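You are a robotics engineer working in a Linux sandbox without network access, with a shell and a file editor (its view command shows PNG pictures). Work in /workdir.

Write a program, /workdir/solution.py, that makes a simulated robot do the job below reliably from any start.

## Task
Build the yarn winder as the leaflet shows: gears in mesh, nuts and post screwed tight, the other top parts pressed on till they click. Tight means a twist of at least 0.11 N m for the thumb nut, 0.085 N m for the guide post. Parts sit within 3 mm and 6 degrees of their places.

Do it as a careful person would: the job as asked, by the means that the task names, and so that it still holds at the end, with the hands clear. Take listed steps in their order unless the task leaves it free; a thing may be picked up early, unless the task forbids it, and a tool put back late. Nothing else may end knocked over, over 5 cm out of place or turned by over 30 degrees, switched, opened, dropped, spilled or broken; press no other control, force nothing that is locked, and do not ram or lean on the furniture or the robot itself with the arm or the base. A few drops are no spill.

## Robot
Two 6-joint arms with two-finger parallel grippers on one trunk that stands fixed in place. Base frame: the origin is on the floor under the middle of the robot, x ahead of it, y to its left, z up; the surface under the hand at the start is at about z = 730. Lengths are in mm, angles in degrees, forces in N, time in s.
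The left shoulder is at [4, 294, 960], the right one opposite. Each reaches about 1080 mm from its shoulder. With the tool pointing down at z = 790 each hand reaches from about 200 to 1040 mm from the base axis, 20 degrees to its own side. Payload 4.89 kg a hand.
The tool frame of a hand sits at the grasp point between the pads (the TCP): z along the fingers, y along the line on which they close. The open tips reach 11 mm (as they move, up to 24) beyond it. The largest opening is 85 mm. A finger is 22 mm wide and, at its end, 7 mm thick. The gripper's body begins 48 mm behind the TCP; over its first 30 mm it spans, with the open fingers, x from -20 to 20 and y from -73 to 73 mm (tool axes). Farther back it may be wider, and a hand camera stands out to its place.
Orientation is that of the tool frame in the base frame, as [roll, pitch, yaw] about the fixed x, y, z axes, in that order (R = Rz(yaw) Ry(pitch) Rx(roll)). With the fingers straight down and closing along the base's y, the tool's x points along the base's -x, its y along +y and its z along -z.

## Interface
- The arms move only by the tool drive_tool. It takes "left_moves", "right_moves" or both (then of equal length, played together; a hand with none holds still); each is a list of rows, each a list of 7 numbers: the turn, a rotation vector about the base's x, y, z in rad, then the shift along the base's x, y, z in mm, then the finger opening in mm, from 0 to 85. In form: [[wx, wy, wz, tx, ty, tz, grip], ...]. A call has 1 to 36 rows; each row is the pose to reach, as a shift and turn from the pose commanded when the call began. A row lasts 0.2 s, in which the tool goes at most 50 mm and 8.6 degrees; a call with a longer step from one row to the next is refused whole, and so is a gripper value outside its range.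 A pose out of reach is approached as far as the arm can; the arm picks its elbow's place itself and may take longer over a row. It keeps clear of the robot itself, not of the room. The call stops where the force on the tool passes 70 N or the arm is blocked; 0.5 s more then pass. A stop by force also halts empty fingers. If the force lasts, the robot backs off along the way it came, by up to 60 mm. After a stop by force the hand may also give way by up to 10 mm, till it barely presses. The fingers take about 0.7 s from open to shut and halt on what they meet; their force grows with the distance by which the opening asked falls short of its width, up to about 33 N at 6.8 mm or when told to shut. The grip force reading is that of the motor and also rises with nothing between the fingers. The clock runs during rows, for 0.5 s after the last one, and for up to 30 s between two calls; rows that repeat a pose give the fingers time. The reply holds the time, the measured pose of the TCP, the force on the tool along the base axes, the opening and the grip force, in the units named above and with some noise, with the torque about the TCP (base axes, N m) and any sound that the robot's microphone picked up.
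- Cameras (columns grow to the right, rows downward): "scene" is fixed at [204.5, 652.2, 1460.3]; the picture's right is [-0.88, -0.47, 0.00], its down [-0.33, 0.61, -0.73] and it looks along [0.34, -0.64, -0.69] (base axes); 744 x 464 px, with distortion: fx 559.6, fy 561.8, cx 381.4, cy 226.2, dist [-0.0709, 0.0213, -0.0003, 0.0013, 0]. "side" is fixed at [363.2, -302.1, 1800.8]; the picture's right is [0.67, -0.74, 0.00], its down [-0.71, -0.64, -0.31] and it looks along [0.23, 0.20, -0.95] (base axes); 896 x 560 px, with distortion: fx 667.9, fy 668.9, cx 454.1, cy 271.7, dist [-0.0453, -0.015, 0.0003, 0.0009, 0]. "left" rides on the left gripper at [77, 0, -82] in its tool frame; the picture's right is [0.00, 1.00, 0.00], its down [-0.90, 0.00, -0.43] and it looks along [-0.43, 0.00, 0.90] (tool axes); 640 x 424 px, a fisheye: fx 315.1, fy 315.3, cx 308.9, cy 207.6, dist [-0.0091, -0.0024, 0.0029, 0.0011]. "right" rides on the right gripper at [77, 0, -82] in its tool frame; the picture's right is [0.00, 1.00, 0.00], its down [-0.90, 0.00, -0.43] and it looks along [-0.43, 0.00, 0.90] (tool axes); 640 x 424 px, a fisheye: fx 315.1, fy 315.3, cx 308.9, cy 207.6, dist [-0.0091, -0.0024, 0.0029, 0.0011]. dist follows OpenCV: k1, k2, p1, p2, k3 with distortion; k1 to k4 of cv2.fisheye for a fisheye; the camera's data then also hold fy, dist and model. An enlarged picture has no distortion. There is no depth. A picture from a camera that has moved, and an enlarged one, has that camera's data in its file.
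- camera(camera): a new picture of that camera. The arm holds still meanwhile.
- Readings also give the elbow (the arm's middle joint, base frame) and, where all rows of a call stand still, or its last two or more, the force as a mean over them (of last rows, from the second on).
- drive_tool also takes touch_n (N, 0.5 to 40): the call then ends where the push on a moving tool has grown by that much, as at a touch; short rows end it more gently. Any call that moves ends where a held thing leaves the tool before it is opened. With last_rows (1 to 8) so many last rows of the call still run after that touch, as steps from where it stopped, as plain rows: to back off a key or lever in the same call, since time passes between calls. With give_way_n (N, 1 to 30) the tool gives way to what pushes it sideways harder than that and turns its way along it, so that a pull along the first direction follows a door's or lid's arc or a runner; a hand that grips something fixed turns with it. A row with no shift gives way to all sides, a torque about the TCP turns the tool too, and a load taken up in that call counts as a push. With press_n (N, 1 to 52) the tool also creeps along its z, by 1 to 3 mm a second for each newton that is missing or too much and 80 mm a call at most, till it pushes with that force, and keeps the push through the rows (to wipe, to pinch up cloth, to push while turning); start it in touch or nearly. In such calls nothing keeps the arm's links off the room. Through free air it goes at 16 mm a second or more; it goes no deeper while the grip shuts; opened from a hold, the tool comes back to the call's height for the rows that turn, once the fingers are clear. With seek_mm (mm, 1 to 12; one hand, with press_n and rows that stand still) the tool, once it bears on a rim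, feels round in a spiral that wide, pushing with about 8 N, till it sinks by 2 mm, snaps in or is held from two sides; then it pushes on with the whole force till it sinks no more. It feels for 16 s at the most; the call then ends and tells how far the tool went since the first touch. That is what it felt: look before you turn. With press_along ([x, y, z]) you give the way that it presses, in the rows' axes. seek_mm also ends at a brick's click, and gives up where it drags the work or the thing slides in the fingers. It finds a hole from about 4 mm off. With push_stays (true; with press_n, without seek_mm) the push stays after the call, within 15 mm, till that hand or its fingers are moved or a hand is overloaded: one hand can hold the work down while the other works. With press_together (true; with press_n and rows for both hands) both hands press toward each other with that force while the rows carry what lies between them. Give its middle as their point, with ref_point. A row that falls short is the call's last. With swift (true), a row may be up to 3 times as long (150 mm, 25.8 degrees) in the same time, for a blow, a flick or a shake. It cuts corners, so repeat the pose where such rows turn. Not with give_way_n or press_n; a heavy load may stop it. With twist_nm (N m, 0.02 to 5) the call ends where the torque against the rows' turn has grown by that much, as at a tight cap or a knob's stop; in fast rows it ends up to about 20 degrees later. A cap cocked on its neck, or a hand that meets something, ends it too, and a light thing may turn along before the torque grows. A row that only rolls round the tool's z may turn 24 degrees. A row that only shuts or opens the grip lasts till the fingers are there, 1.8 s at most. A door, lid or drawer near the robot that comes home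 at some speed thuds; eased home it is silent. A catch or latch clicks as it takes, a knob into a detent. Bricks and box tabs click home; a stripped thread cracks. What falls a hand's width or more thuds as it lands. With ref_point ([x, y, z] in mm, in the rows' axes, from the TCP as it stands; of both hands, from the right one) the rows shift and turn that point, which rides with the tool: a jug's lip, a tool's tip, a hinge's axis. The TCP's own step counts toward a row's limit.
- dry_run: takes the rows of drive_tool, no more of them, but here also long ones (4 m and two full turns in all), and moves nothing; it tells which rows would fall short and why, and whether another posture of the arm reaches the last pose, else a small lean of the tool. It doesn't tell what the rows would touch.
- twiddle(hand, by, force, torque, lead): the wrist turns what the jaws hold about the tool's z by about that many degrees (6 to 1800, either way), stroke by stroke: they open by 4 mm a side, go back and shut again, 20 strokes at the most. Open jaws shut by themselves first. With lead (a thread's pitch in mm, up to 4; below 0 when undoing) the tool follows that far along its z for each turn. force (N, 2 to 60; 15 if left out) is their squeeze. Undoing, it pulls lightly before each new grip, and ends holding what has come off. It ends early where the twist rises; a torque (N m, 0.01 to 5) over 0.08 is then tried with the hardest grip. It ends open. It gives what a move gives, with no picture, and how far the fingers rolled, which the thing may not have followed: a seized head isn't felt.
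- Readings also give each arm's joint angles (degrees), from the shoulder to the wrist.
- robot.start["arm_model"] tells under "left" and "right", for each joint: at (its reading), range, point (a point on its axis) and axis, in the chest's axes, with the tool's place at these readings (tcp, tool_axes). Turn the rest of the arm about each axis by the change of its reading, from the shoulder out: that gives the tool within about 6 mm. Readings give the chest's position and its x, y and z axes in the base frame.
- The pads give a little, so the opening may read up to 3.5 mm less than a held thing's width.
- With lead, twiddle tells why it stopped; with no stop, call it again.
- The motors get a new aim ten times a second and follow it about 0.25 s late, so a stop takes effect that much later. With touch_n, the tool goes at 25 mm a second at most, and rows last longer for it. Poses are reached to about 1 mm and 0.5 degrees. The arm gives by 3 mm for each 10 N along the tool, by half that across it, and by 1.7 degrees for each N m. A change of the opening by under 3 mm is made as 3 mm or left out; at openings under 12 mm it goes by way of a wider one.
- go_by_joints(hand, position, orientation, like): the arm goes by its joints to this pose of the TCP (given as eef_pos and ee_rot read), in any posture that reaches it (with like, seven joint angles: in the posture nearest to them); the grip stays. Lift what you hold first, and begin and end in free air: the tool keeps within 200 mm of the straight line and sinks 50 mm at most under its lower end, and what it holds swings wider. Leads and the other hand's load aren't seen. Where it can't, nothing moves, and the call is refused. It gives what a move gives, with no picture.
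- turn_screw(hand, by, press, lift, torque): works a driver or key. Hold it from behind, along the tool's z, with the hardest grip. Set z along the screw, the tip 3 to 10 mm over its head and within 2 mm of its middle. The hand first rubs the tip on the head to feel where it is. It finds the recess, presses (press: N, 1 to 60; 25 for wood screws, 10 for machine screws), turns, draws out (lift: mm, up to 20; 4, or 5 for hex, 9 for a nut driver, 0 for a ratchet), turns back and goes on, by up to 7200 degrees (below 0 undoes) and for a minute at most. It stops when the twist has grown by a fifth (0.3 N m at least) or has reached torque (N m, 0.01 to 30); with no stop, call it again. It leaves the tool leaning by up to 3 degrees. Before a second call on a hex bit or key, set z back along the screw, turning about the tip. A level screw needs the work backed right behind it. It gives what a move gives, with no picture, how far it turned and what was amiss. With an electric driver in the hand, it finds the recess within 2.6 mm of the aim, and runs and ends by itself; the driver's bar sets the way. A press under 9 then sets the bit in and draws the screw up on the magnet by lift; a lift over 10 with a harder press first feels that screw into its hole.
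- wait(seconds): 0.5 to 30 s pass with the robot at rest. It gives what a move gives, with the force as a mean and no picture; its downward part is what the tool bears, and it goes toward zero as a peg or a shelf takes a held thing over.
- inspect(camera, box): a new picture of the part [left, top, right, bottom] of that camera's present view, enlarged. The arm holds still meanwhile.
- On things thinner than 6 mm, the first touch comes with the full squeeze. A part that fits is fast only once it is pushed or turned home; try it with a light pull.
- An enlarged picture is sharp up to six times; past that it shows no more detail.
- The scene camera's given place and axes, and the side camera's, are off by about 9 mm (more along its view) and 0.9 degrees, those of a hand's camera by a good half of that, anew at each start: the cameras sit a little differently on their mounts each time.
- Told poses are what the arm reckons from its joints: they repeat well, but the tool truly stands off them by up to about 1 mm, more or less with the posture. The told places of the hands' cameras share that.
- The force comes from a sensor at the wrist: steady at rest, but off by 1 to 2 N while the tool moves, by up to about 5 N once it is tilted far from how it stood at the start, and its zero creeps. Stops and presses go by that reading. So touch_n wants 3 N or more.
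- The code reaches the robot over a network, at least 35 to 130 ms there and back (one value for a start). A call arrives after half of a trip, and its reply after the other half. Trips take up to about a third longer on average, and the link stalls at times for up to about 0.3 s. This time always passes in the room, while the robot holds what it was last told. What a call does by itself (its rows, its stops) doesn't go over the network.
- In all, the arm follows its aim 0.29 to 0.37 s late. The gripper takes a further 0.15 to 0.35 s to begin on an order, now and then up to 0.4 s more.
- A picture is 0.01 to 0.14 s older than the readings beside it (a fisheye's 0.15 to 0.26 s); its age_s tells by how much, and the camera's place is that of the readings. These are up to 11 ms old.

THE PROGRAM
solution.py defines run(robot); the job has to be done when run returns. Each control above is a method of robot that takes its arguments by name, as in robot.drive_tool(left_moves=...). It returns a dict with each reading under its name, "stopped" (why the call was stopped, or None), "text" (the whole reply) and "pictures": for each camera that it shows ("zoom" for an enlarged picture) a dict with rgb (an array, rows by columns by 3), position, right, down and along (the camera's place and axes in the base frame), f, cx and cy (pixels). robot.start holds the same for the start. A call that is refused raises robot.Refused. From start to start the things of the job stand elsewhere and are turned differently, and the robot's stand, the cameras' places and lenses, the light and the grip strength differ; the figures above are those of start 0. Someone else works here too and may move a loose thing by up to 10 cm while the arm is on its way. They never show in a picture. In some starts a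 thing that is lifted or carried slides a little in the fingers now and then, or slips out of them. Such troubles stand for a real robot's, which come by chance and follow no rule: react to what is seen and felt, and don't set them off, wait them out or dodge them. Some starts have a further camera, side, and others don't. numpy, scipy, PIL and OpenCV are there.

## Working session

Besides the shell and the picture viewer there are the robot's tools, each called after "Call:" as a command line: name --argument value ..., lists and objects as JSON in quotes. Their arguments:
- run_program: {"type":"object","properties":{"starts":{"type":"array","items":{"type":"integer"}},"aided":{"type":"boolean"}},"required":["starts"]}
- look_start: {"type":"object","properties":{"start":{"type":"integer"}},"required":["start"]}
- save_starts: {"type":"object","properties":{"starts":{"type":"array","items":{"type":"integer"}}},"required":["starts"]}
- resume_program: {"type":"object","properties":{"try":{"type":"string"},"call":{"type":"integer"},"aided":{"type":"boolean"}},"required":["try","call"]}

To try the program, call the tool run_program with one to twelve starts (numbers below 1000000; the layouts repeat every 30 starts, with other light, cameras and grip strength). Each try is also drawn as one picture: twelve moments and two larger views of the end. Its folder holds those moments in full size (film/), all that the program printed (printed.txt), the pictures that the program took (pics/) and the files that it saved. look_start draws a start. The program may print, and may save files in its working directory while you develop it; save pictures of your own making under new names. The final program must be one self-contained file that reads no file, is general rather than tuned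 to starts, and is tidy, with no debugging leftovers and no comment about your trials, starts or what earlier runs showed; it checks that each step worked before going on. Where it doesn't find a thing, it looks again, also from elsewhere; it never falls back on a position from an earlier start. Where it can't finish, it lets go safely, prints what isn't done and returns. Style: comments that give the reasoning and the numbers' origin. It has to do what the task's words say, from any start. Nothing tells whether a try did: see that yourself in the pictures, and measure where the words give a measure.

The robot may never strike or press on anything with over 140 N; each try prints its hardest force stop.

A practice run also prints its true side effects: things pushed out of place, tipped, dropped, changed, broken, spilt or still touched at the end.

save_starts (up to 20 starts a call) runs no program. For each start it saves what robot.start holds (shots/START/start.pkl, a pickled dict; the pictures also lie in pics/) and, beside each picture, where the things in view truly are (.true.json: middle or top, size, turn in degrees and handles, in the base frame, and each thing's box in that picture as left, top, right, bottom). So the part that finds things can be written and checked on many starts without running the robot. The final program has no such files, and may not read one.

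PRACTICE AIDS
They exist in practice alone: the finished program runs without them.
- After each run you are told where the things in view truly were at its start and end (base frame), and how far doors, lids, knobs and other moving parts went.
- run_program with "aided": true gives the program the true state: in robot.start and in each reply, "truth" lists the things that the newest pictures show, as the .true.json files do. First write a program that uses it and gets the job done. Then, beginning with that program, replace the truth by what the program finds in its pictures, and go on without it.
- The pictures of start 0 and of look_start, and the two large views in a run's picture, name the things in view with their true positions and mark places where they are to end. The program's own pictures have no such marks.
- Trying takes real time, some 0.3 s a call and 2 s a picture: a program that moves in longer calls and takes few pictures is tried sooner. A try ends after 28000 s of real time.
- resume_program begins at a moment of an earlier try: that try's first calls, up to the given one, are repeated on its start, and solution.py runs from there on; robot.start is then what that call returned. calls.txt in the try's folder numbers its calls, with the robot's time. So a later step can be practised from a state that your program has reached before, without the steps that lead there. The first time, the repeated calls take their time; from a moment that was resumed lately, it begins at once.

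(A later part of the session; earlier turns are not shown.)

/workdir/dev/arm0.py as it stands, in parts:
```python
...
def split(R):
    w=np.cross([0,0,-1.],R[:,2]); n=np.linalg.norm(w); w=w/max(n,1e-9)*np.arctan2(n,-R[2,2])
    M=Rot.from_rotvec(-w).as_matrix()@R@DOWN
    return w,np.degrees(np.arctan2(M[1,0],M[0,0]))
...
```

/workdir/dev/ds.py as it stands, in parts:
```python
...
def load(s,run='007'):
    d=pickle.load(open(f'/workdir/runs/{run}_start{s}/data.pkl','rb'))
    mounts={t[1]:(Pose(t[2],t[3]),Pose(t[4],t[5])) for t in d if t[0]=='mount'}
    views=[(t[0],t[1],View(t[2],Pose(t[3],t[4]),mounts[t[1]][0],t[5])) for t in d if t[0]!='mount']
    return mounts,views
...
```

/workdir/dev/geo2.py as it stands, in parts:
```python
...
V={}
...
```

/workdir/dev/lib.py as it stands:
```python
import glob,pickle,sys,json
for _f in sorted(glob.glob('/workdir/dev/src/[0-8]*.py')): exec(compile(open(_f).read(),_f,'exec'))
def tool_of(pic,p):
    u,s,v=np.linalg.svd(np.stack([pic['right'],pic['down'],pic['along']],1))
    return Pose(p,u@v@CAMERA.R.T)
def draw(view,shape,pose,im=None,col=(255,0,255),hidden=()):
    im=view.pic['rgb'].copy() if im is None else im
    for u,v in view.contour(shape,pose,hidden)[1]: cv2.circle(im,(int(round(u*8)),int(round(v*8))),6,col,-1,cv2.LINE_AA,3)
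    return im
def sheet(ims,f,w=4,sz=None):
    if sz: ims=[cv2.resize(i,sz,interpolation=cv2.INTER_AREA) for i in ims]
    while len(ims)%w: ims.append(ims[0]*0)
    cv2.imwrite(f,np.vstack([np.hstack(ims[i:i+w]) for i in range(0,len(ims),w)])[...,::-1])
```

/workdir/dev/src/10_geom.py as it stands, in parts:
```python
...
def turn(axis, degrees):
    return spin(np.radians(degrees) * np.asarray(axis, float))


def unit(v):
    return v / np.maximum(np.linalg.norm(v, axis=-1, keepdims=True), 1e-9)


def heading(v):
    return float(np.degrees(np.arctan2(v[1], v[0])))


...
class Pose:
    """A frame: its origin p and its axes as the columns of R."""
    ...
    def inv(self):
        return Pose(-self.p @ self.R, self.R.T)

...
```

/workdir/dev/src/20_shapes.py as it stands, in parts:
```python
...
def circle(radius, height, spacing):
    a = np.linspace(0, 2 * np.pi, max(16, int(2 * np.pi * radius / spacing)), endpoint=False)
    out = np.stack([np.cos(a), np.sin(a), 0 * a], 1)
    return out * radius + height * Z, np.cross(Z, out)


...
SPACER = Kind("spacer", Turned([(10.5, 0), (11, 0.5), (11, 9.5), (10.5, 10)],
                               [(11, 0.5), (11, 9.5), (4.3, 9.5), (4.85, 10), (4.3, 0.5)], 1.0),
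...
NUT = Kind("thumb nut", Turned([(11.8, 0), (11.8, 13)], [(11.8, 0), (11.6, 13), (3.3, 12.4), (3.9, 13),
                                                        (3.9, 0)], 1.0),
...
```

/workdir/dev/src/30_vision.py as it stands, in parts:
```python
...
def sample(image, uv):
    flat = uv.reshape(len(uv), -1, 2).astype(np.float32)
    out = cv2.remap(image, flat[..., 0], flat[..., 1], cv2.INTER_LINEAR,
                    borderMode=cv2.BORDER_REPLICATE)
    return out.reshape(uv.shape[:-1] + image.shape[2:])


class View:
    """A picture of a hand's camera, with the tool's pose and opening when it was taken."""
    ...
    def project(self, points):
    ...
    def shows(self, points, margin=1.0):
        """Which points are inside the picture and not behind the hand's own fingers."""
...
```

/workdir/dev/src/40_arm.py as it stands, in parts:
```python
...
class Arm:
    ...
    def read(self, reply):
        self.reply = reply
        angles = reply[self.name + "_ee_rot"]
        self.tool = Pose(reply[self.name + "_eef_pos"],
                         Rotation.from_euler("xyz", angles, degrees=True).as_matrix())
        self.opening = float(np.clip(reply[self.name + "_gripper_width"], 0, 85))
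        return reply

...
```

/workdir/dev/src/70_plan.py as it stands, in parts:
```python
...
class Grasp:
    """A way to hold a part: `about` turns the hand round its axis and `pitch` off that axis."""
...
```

```bash
cd /workdir && head -40 runs/008_start0/printed.txt | cut -c1-200 | grep -v '^stock'; cat > dev/dbg.py <<'EOF'
import sys,glob,cv2,numpy as np
run=sys.argv[1]; fs=sorted(glob.glob(f'/workdir/runs/{run}/dbg*.jpg'))
if len(sys.argv)>2: fs=[f for f in fs if int(f.split('dbg')[1][:3]) in eval(sys.argv[2])]
sz=int(sys.argv[3]) if len(sys.argv)>3 else 320; w=min(len(fs),1920//sz)
ims=[cv2.putText(cv2.resize(cv2.imread(f),(sz,sz),interpolation=cv2.INTER_AREA),f.split('dbg')[1][:-4],(4,16),0,.5,(0,255,255)) for f in fs]
while len(ims)%w: ims.append(ims[0]*0)
cv2.imwrite('/tmp/o.png',np.vstack([np.hstack(ims[i:i+w]) for i in range(0,len(ims),w)]))
EOF
python3 dev/dbg.py 008_start0 "range(7,20)" 384
```

```text
cal left [-5.9 -0.2  7. ] [619.9 -46.  750. ] 0.16 0.15 27
cal right [ 0.5 -0.3 -1.3] [620.  -46.1 750.7] -0.01 0.18 26
== checkpoint survey call 47 cpu 16
plan mount right 0 0 36 [ 620. -105.  751.]
locate spacer [ 550.3 -278.9  735.7] 0.76 0.63
plan mount right 0 0 36 [ 620. -105.  751.]
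grip 22.0 22 27.0 [0.3 0.1 0.7] [0.0, 0.0, 0.6]
hold spacer 0.39 [-0.46 -0.32  1.48] [ 0.3  1.8 -0. ] 22.0
hold spacer 0.37 [ 2.76  0.39 -2.94] [-0.1  5.2  0. ] 22.0
put on spacer on the large right [-0.31 -0.38 45.63] True [-0.4, -0.3, 0.4] [0.03, 0.02, 0.02]
== checkpoint put call 59 cpu 17
== checkpoint spacer on the large call 61 cpu 17
plan shift right 315 -26 36 [ 496. -326.  730.]
locate spacer [ 609.6 -442.2  735.7] 0.8 0.58
plan shift right 315 -26 36 [ 496. -326.  731.]
grip 21.3 22 32.3 [-0.2 -0.9 -0.5] [-0.6, -0.3, -0.6]
hold spacer 0.49 [ 1.93 -0.26 -0.71] [-0.3  6.1 -0. ] 21.3
hold spacer 0.45 [-0.09  0.26  0.57] [-0.4  1.2 -0. ] 21.3
set down [0.  0.2 0.2] True [0.2, -0.3, 0.7]
plan mount right 315 0 36 [620. -32. 751.]
locate spacer [ 495.5 -325.2  735.7] 0.76 0.64
plan mount right 0 0 36 [620. -32. 751.]
grip 21.7 22 32.3 [ 0.4  0.1 -0.3] [-0.1, -0.1, 0.5]
hold spacer 0.38 [ 0.23 -0.76  1.66] [ 0.7  3.6 -0. ] 21.7
hold spacer 0.75 [-0.36  0.87 -1.28] [-0.6 -3.9 -0. ] 21.7
put on spacer on the middle right [-0.22 -0.2  -0.14] False [-0.7, -0.8, 4.7] [0.04, 0.05, 0.01]
== checkpoint put call 87 cpu 20
== checkpoint spacer on the middle call 89 cpu 20
plan shift right 60 14 36 [ 496. -326.  730.]
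locate spacer [ 811.7 -410.4  736.1] 0.77 0.68
plan shift right 60 14 36 [ 496. -326.  731.]
grip 22.0 22 32.1 [ 0.1 -0.5 -0. ] [-0.7, -0.1, 0.0]
hold spacer 0.72 [ 0.39  0.08 -0.45] [-0.  -0.1 -0. ] 22.0
hold spacer 0.71 [ 0.08  0.06 -0.17] [ 0.  -0.1 -0. ] 22.0
set down [-0.2  0.3 -0.6] True [-0.8, -0.3, 0.6]
plan mount right 45 0 36 [620.  14. 751.]
locate spacer [ 495.6 -325.9  735.7] 0.8 0.63
plan mount right 30 0 36 [620.  14. 751.]
grip 21.3 22 31.7 [ 0.2  0.4 -0.2] [-0.5, 0.1, 0.7]
```

View /tmp/o.png

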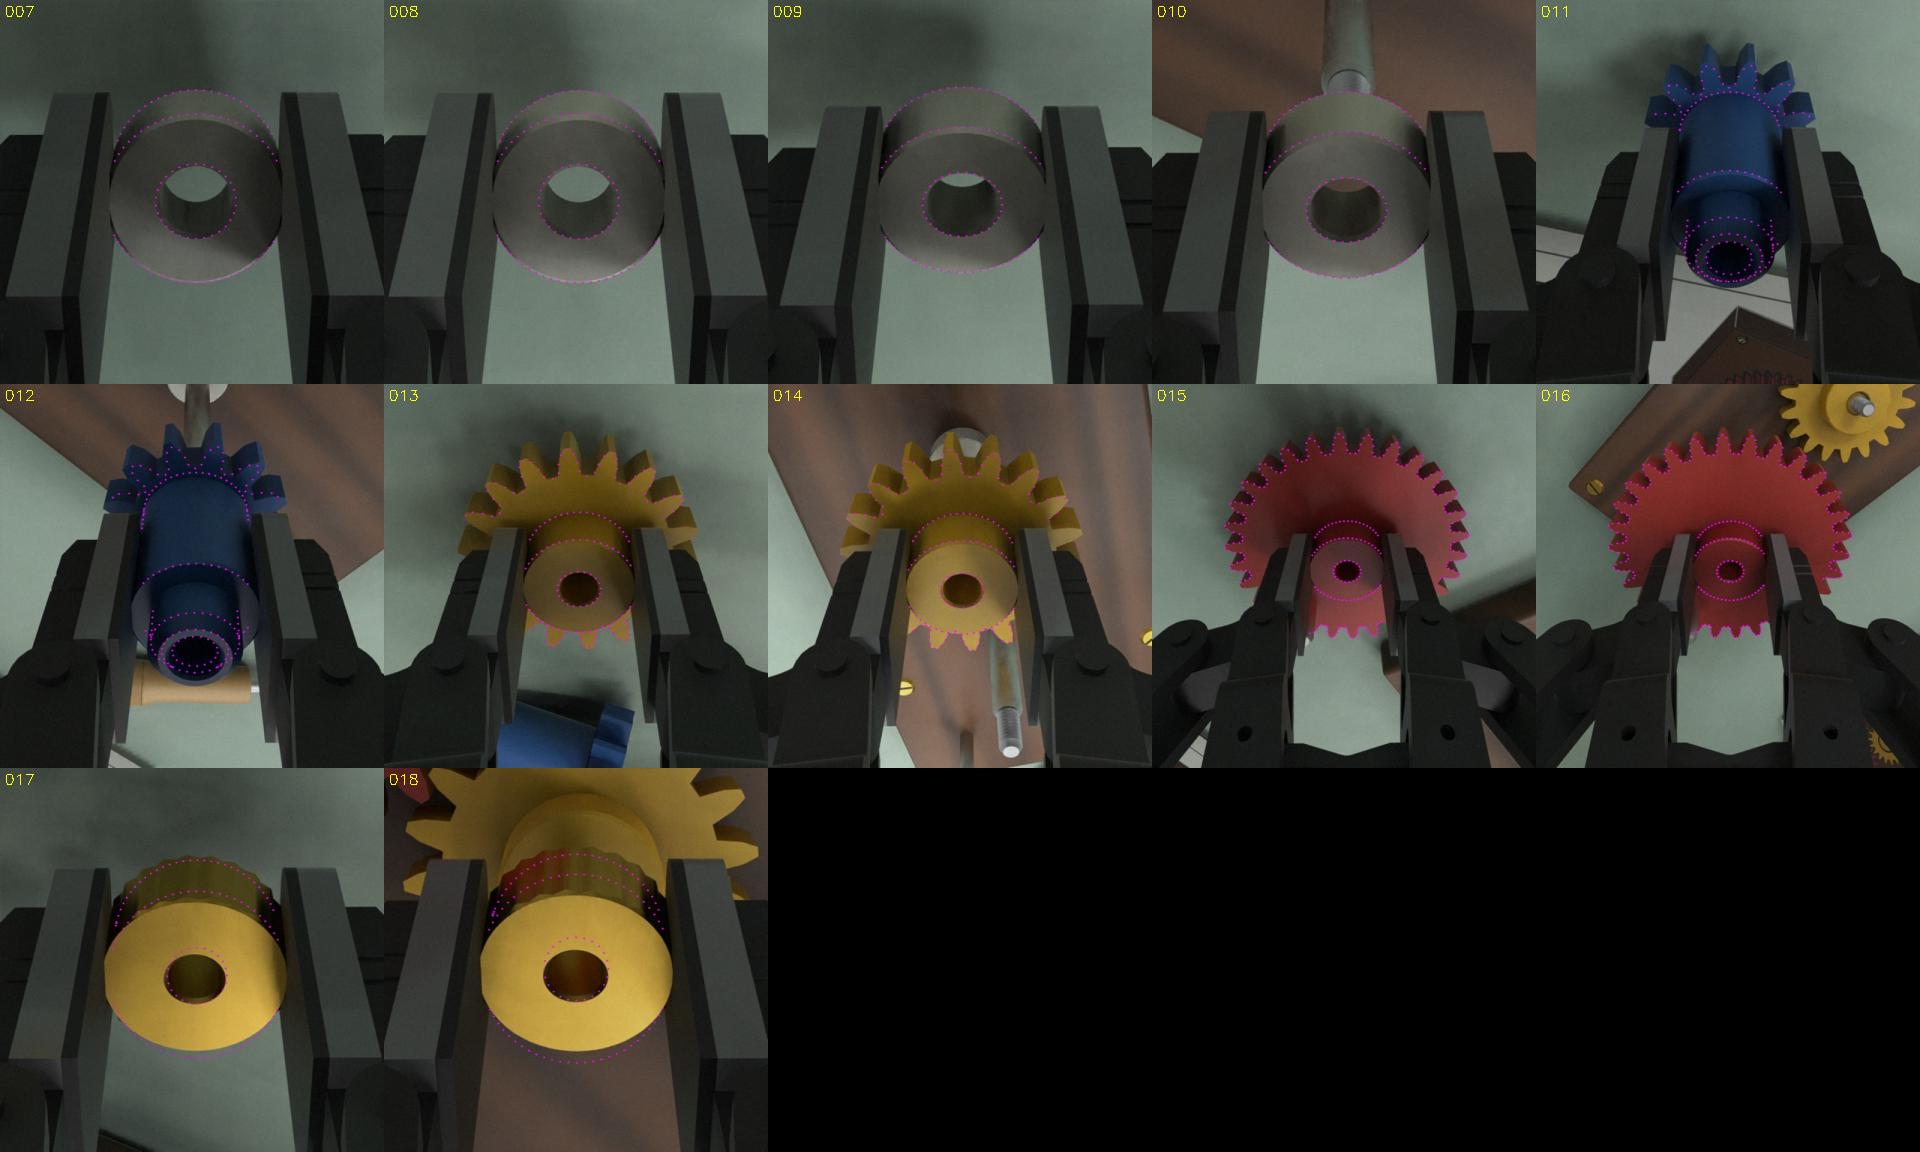

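```bash
cd /workdir && cat >> dev/lib.py <<'EOF'
def dbg(run,n):
    f=glob.glob(f'/workdir/runs/{run}/dbg{n:03d}*.pkl')[0]
    pic,tp,tR,cp,cR,op,p,R=pickle.load(open(f,'rb'))
    tool=Pose(tp,tR); return View(pic,tool,tool.inv()@Pose(cp,cR),op),Pose(p,R)
EOF
cat > /tmp/a.py <<'EOF'
exec(open('/workdir/dev/lib.py').read())
ims=[]
for n,k in ((1,SPACER),(11,SMALL),(17,NUT)):
    v,P=dbg('008_start0',n)
    g=Grasp(k,Pose([0,0,730]),15 if k is SMALL else 0,0,730)
    pose=v.tool@g.hold
    if k is SMALL: pose=Pose(pose.p,turn(Z,heading(P.R[:,0])))
    im=draw(v,k.shape,pose); ims.append(np.clip((im/255.)**0.6*255,0,255).astype(np.uint8))
sheet(ims,'/tmp/o.png',3)
EOF
python3 /tmp/a.py
```

```text
(no output)
```

View /tmp/o.png

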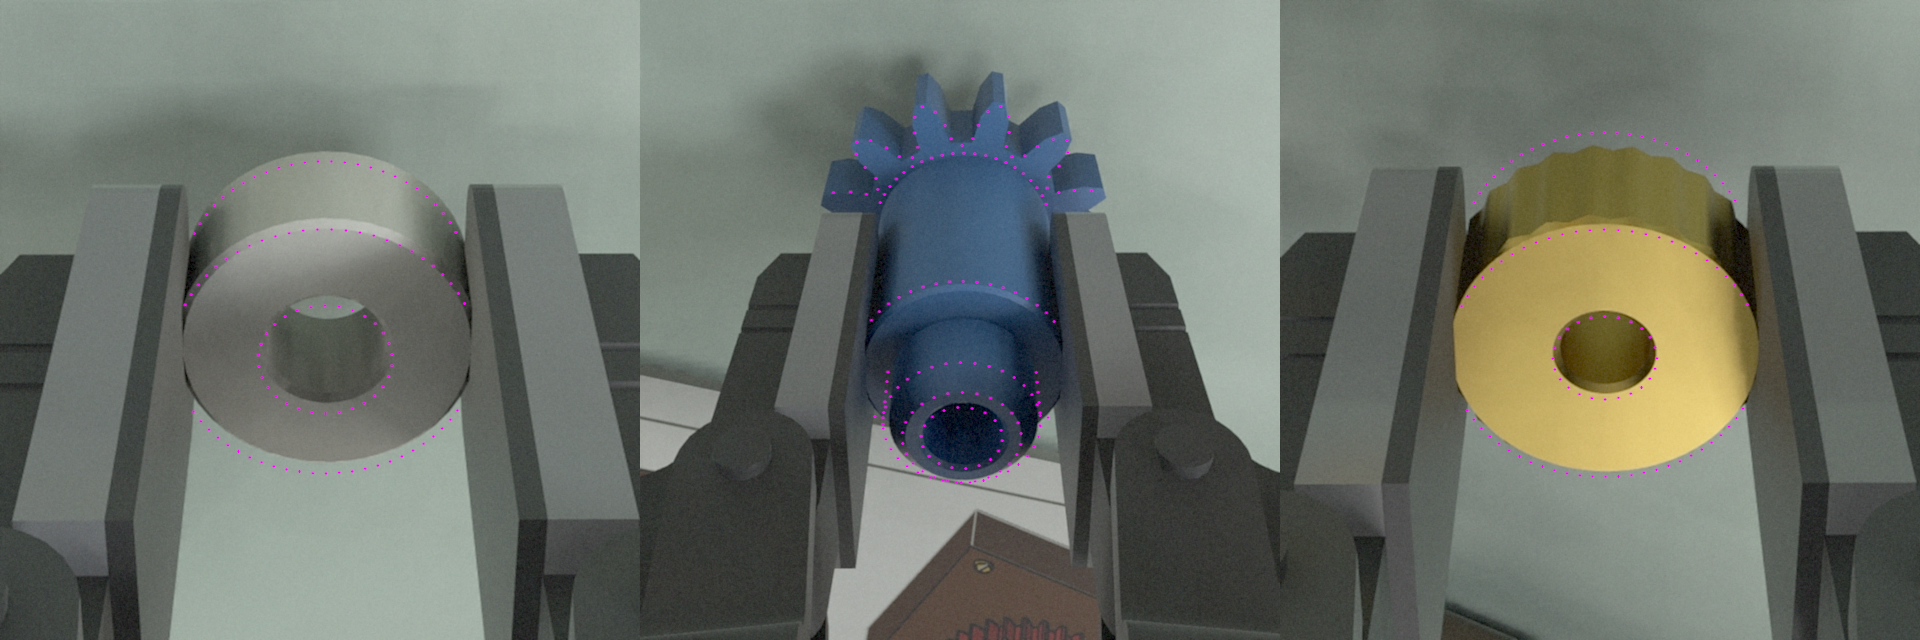

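```bash
cd /workdir && cat > /tmp/a.py <<'EOF'
__name__='x'
exec(open('/workdir/dev/geo2.py').read())
# silhouette in the vertical plane facing the camera + r/z vote map of rims
def votes(views,c,rs,zs,k):
    S=np.zeros((len(zs),len(rs)))
    for v,P in views:
        im=cv2.GaussianBlur(v.edges,(0,0),1.2); eye=P.inv()@v.cam.p
        for i,z in enumerate(zs):
            for j,r in enumerate(rs):
                p,t=circle(r,z,1e9 if 0 else r/7)
                w=P@p; ok=v.shows(w); uv=v.project(w); al=unit(v.project(w+.05*t@P.R.T)-uv); n=al[:,::-1]*[1,-1]
                s=np.linalg.norm(sample(im,uv+n)-sample(im,uv-n),axis=-1); s=s/(s+.06)
                S[i,j]+=np.sort(s*ok)[-int(len(s)*.4):].mean()
    return S/len(views)
ims=[]
for n,k,x,y,rs,zs in (('nut',NUT,583,300,np.arange(2.5,13,.1),np.arange(-1,15,.1)),('small',SMALL,764.7,-66.8,np.arange(3.5,14,.1),np.arange(36,52,.1))):
    vs=[(V['4'+n+'_'+w],Pose([x,y,V['4'+n+'_top'].table])) for w in ('top','side')]
    S=votes(vs,None,rs,zs,k)
    pk=(S==cv2.dilate(S,np.ones((7,7))))
    print(n,sorted([(round(float(S[i,j]),2),round(float(rs[j]),1),round(float(zs[i]),1)) for i,j in zip(*np.nonzero(pk))])[::-1][:10])
for n in('nut_side','small_side','small_top'): ims.append(np.clip((V['4'+n].pic['rgb']/255.)**0.7*255,0,255).astype(np.uint8)[100:540,100:540])
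sheet(ims,'/tmp/o.png',3,(600,600))
EOF
python3 /tmp/a.py
```

```text
nut [(0.93, 3.3, 12.2), (0.91, 11.9, 12.3), (0.89, 12.2, 2.9), (0.83, 12.1, 4.9), (0.83, 12.1, 4.5), (0.82, 12.0, 6.3), (0.82, 12.0, 5.6), (0.82, 12.0, 0.9), (0.82, 4.1, 6.2), (0.79, 12.1, 7.5)]
small [(0.9, 4.6, 49.9), (0.9, 4.4, 49.4), (0.88, 5.0, 50.8), (0.87, 11.9, 39.5), (0.85, 8.0, 47.8), (0.81, 8.5, 46.7), (0.8, 6.4, 49.9), (0.79, 10.8, 42.4), (0.79, 6.2, 51.2), (0.79, 3.7, 51.8)]
```

View /tmp/o.png

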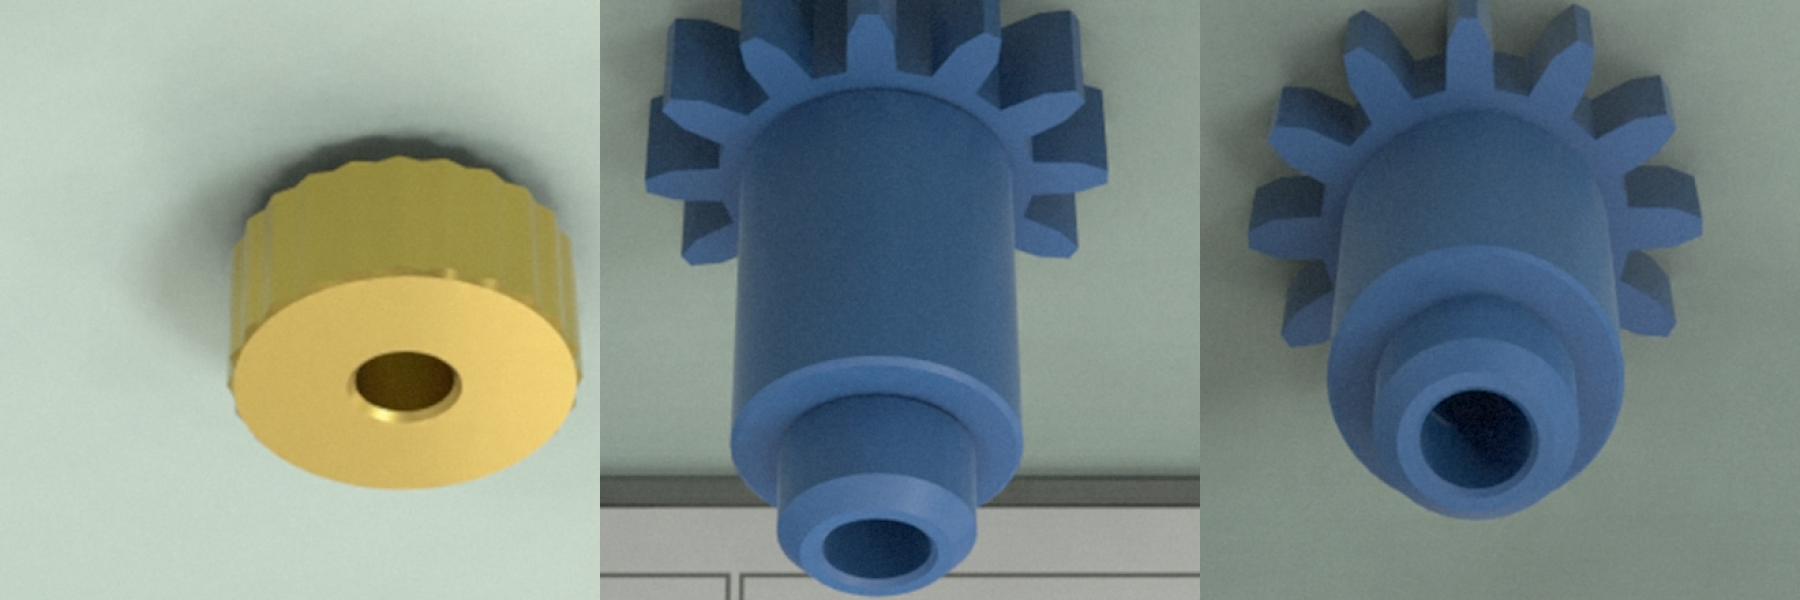

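```bash
cd /workdir && wc -l dev/src/* && cat dev/src/00* dev/src/10_geom.py dev/src/20_shapes.py
```

```text
  100 dev/src/10_geom.py
  190 dev/src/20_shapes.py
  162 dev/src/30_vision.py
  165 dev/src/40_arm.py
   92 dev/src/50_calib.py
  229 dev/src/60_survey.py
  134 dev/src/70_plan.py
  322 dev/src/80_build.py
 1394 total
import copy
import functools
import itertools

import cv2
import numpy as np
from scipy.optimize import least_squares
from scipy.spatial.transform import Rotation

# ---------------------------------------------------------------------------------------------
# Geometry. Lengths are in mm, angles in degrees, and all is in the robot's base frame.
# ---------------------------------------------------------------------------------------------
X, Y, Z = np.eye(3)
DOWN = np.diag([-1.0, 1.0, -1.0])       # tool axes with the fingers straight down


def spin(vector):
    """Rotation matrix of a rotation vector in rad."""
    return cv2.Rodrigues(np.asarray(vector, float))[0]


def turn(axis, degrees):
    return spin(np.radians(degrees) * np.asarray(axis, float))


def unit(v):
    return v / np.maximum(np.linalg.norm(v, axis=-1, keepdims=True), 1e-9)


def heading(v):
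    return float(np.degrees(np.arctan2(v[1], v[0])))


def bearing(degrees):
    return np.array([np.cos(np.radians(degrees)), np.sin(np.radians(degrees)), 0.0])


def wrap(degrees, period=360.0):
    return (degrees + period / 2) % period - period / 2


def angle_between(a, b):
    return float(np.degrees(np.arctan2(np.linalg.norm(np.cross(a, b)), np.dot(a, b))))


def swing(a, b):
    """Rotation vector of the shortest turn from direction a to direction b."""
    return unit(np.cross(a, b)) * np.radians(angle_between(a, b))


class Pose:
    """A frame: its origin p and its axes as the columns of R."""

    def __init__(self, p, R=None):
        self.p = np.array(p, float)
        self.R = np.eye(3) if R is None else R

    def __matmul__(self, other):
        if isinstance(other, Pose):
            return Pose(self.p + self.R @ other.p, self.R @ other.R)
        return self.p + np.asarray(other, float) @ self.R.T

    def __add__(self, shift):
        return Pose(self.p + shift, self.R)

    def inv(self):
        return Pose(-self.p @ self.R, self.R.T)

    def turned(self, R, about=None):
        """This frame turned by R (base axes) about a point, by default its own origin."""
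        about = self.p if about is None else about
        return Pose(about + R @ (self.p - about), R @ self.R)

    @property
    def axis(self):
        return self.R[:, 2]


def block(pose, low, high, rounded=0.0):
    """The box from low to high in the frame `pose`, its upright edges rounded, as one row."""
    low, high = np.array(low, float), np.array(high, float)
    return np.r_[pose @ ((low + high) / 2), pose.R.ravel(), (high - low) / 2, rounded]


def column(pose, radius, low, high):
    return block(pose, [-radius, -radius, low], [radius, radius, high], radius)


def behind(points, eye, blocks, margin):
    """Which points the blocks, grown by the margin, hide from the eye."""
    hidden = np.zeros(points.shape[:-1], bool)
    for row in blocks:
        R, half = row[3:12].reshape(3, 3), row[12:15] + margin
        start, ray = (eye - row[:3]) @ R, (points - eye) @ R + 1e-9
        a, b = (-half - start) / ray, (half - start) / ray
        enter, leave = np.minimum(a, b).max(-1), np.maximum(a, b).min(-1)
        hidden |= (enter < leave) & (enter < 1) & (leave > 0)
    return hidden


# ---------------------------------------------------------------------------------------------
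# The hand
# ---------------------------------------------------------------------------------------------
# The camera's nominal frame in the tool frame (right, down, along), from the robot's data sheet.
CAMERA = Pose([77, 0, -82], turn(Y, -25.5) @ turn(Z, 90))


def fingertip(opening):
    """How far the tips reach beyond the TCP: they swing on 57 mm links, from 11 (open) to 24."""
    return np.sqrt(57 ** 2 - (opening / 2 - 6) ** 2) - 33.2


# ---------------------------------------------------------------------------------------------
# Shapes
# ---------------------------------------------------------------------------------------------
def circle(radius, height, spacing):
    a = np.linspace(0, 2 * np.pi, max(16, int(2 * np.pi * radius / spacing)), endpoint=False)
    out = np.stack([np.cos(a), np.sin(a), 0 * a], 1)
    return out * radius + height * Z, np.cross(Z, out)


def line(a, b, spacing):
    a, b = np.asarray(a, float), np.asarray(b, float)
    n = max(1, int(np.linalg.norm(b - a) / spacing))
    return a + (np.arange(n)[:, None] + 0.5) / n * (b - a), np.tile(unit(b - a), (n, 1))


def joined(curves):
    return np.vstack([c[0] for c in curves]), np.vstack([c[1] for c in curves])


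class Turned:
    """A solid of revolution about z, from z = 0 up; `profile` lists (radius, height) outside.

    `rims` are the circles that show as edges, `extra` any further curves."""

    def __init__(self, profile, rims, spacing=1.5, extra=()):
        self.radii, self.heights = np.array(profile, float).T
        self.height, self.radius = self.heights[-1], self.radii.max()
        self.middle = self.height / 2 * Z
        self.spacing = spacing
        self.fixed = joined([circle(r, h, spacing) for r, h in rims] + list(extra))

    def radius_at(self, height):
        return np.interp(height, self.heights + 1e-6 * np.arange(len(self.heights)), self.radii, 0, 0)

    def blocks(self, points, eye):
        """Whether the solid lies between each point and the eye (both in its own frame)."""
        path = points[:, None] + unit(eye - points)[:, None] * np.geomspace(0.4, 120, 36)[:, None]
        inside = np.hypot(path[..., 0], path[..., 1]) < self.radius_at(path[..., 2]) - 0.1
        return inside.any(1)

    def contour(self, eye):
        curves = [self.fixed]
        away, toward = np.hypot(eye[0], eye[1]), heading(eye)
        for r0, h0, r1, h1 in zip(self.radii, self.heights, self.radii[1:], self.heights[1:]):
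            if h1 - h0 >= self.spacing and r0 > 0:
                # The two lines along which the eye's rays graze this cone.
                cosine = (r0 + (r1 - r0) * (eye[2] - h0) / (h1 - h0)) / max(away, 1e-6)
                for side in (-1, 1) if abs(cosine) < 1 else ():
                    out = bearing(toward + side * np.degrees(np.arccos(cosine)))
                    curves.append(line(r0 * out + h0 * Z, r1 * out + h1 * Z, self.spacing))
        points, tangents = joined(curves)
        seen = ~self.blocks(points, eye)
        return points[seen], tangents[seen]


class Gear(Turned):
    """A module-3 spur gear, 10 mm thick, with a tooth on its x axis and a hub on top."""

    def __init__(self, teeth, hub, rims, extra=()):
        self.teeth, pitch = teeth, 1.5 * teeth
        flank = np.array([[pitch - 4.5, 2.5, 10], [pitch - 0.1, 2.05, 10], [pitch + 2.3, 0.85, 10]])
        corners = np.vstack([flank * [1, -1, 1], flank[::-1]])
        outline = np.vstack([corners @ turn(Z, 360 * k / teeth).T for k in range(teeth)])
        edges = [line(a, b, 1.5) for a, b in zip(outline, np.roll(outline, -1, 0))]
        super().__init__([(pitch - 4.6, 0), (pitch - 4.6, 10)] + hub, rims, extra=edges + list(extra))
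        self.radius = pitch + 2.5

    def contour(self, eye):
        points, tangents = super().contour(eye)
        above = points[:, 2] > 9.9          # lower down the teeth break up the outline
        return points[above], tangents[above]


class Plate:
    """Edges that are all taken to be in view: the flat things that the parts lie beside."""

    def __init__(self, curves):
        self.fixed, self.middle = joined(curves), np.zeros(3)

    def contour(self, eye):
        return self.fixed


def moved(curve, pose):
    return pose @ curve[0], curve[1] @ pose.R.T


def polygon(corners, spacing):
    return [line(a, b, spacing) for a, b in zip(corners, np.roll(corners, -1, 0))]


class Kind:
    """A kind of part. Its frame has z along its bore, and z = 0 at the face that goes on first.

    colour: its log_colour less the table's.
    grip: width of the jaws and height of the fingertips on it for a hold from above.
    side: width and height on it for a hold while it lies on its side.
    rest: tilt of its axis and height of its middle while it lies so.
    even: it is the same either way up."""

    def __init__(self, name, shape, colour, grip, side=None, rest=None, even=False, count=1):
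        self.name, self.shape, self.colour, self.count = name, shape, np.array(colour), count
        self.grip, self.side, self.rest, self.even = grip, side, rest, even
        self.height, self.radius = shape.height, shape.radius
        # A few stacked cylinders (radius, low, high) that enclose it.
        self.bulk = []
        for low in np.arange(0, self.height):
            radius = self.radius if isinstance(shape, Gear) and low < 10 else shape.radius_at(low + 0.5)
            radius = max(radius, 9.3) if shape.radii[-1] == 0 else radius       # the eye's ring
            if self.bulk and abs(radius - self.bulk[-1][0]) < 4.2:
                self.bulk[-1] = max(radius, self.bulk[-1][0]), self.bulk[-1][1], low + 1
            else:
                self.bulk.append((radius, low, low + 1))
        self.surface = np.vstack([circle(radius, height, 9)[0] for radius, low, high in self.bulk
                                  for height in np.linspace(low, high, 2 + int((high - low) / 15))])


# The kit's measures were taken from calibrated close-ups of the parts, to about 0.1 mm.
CRANK = np.array([30.5, 0, 0])          # the large gear's crank pin: 8 mm across, top at z = 30
RING = Pose([0, 0, 25.3], turn(Y, 90))  # the eye's ring; it is open along the eye's x axis
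WHITE, BLACK = (0.28, 0.1, 0.03), (-0.8, 0.07, 0.08)
SPACER = Kind("spacer", Turned([(10.5, 0), (11, 0.5), (11, 9.5), (10.5, 10)],
                               [(11, 0.5), (11, 9.5), (4.3, 9.5), (4.85, 10), (4.3, 0.5)], 1.0),
              WHITE, (22, 2), (22, 5), (90, 11), even=True, count=3)
NUT = Kind("thumb nut", Turned([(11.8, 0), (11.8, 13)], [(11.8, 0), (11.6, 13), (3.3, 12.4), (3.9, 13),
                                                        (3.9, 0)], 1.0),
           (-0.22, 0.27, -0.61), (24, 2), (24, 6.5), (90, 11.8), even=True, count=3)
SMALL = Kind("small gear", Gear(12, [(12.5, 10), (12.5, 39.4), (11.9, 40), (8.5, 40), (8.5, 48), (6.3, 50)],
                                [(12.5, 10), (12.5, 39.4), (8.5, 48), (6.3, 50), (4.3, 50)]),
             (-0.72, -0.28, 0.46), (25, 21), (25, 28), (107, 16.5))
MIDDLE = Kind("middle gear", Gear(18, [(13, 10), (13, 21.5), (12.5, 22)],
                                  [(13, 10), (13, 21.5), (4.3, 21.5), (4.85, 22)]), (-0.31, 0.35, -0.9), (26, 12.5))
LARGE = Kind("large gear", Gear(30, [(14, 10), (14, 21.5), (13.5, 22)],
                                [(14, 10), (14, 21.5), (4.3, 21.5), (4.85, 22)],
                                [moved(circle(r, h, 0.7), Pose(CRANK)) for r, h in ((2.6, 30), (4, 28.3))]),
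             (-0.53, 0.9, 0.02), (28, 12.5))
PLATTER = Kind("platter", Turned([(41, 0), (41, 4), (17.9, 4), (17.9, 14.4), (16.3, 16)],
                                 [(41, 0), (41, 4), (17.9, 4), (17.9, 14.4), (16.3, 16), (8.85, 16)], 2.0),
               BLACK, (35.8, 5.5))
POST = Kind("guide post", Turned([(10.5, 0), (11, 0.5), (11, 16), (9, 24), (9, 70.3), (8.3, 71), (4, 71),
                                  (4, 79), (2.4, 81)], [(11, 0.5), (11, 16), (8.9, 70.5), (2.4, 81)]),
            (-0.08, 0.27, -0.23), (18, 40), (18, 42), (92.1, 10.1))
SPOOL = Kind("tension spool", Turned([(11.4, 0), (12, 0.6), (12, 6), (8, 11), (8, 19), (12, 24), (12, 29.4),
                                      (11.4, 30)],
                                     [(12, 0.6), (12, 6), (8, 11), (8, 19), (12, 24), (12, 29.4), (3.4, 0),
                                      (3.4, 30)], 1.0),
             (-0.54, -0.41, -0.24), (24, 3), (24, 13.7), (90, 12), even=True)
EYE = Kind("guide eye", Turned([(8.5, 0), (9, 0.5), (9, 16.5), (7.5, 18), (0, 18), (0, 34.6)],
                               [(9, 0.5), (9, 12), (8.5, 17.3)], 1.0,
                               [moved(circle(r, 0, 1.0), RING) for r in (6.7, 9.3)]),
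           BLACK, (18, 4), (18.3, 12.3), (98, 8.7))
HANDLE = Kind("crank handle", Turned([(8.5, 0), (9, 0.5), (9, 21.5), (11.6, 34), (11.6, 48), (7, 54)],
                                     [(9, 0.5), (9, 21.5), (7, 54)]),
              (0.12, 0.2, -0.15), (23.2, 29), (23.2, 39), (85.6, 11.0))
CONE = Kind("winding cone", Turned([(24.5, 0), (25, 1), (17.7, 83), (19.6, 86), (19.6, 88.5), (18.3, 90)],
                                   [(25, 0.5), (18.5, 0), (19.2, 89.3)], 2.5),
            WHITE, (39.2, 61), (42.7, 55), (93.6, 22.3))
KINDS = [SPACER, NUT, SMALL, MIDDLE, LARGE, PLATTER, POST, SPOOL, EYE, HANDLE, CONE]

# The winder's base. Its frame lies on its top face amid the four screws, y along the row of axles.
BASE_THICK = 20.0
BASE_LOW, BASE_HIGH = np.array([-64.0, -122.0]), np.array([64.0, 175.0])
SCREWS = np.array([[x, y, 0] for x in (-53, 53) for y in (-111.55, 111.55)])
SCREW = Turned([(4.75, 0), (3.9, 1.2)], [(4.75, 0), (3.9, 1.2)], 0.6)
PINS = {"large": np.array([0, -58.6, 43.5]), "middle": np.array([0, 14.35, 43.5]),      # their tips
        "small": np.array([0, 60.15, 77.8]), "stud": np.array([-30, 148.55, 12.8]),
        "pin": np.array([30, 148.55, 23.0]), "crank": np.array([0, -89.1, 40.0])}
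BASE = Plate(polygon(np.array([[-64, -122, 0], [64, -122, 0], [64, 175, 0], [-64, 175, 0]]), 4.0)
             + [moved(circle(4.75, 0, 1.2), Pose(s)) for s in SCREWS])

# The leaflet's stand: a board that leans back by 30 degrees, on a flat foot behind it. Its frame
# lies on the table at the middle of the board's lower edge.
BOARD_WIDE, BOARD_LONG, FOOT_DEEP = 420.0, 303.0, 193.0
BOARD = Pose([0, 0, 3], turn(Y, 30))
LEAFLET = Plate([moved(c, BOARD) for c in polygon(
    np.array([[0, -1, 0], [0, 1, 0], [0, 1, 1], [0, -1, 1]]) * [1, BOARD_WIDE / 2, BOARD_LONG], 5.0)])

cat: 'dev/src/00*': No such file or directory
```

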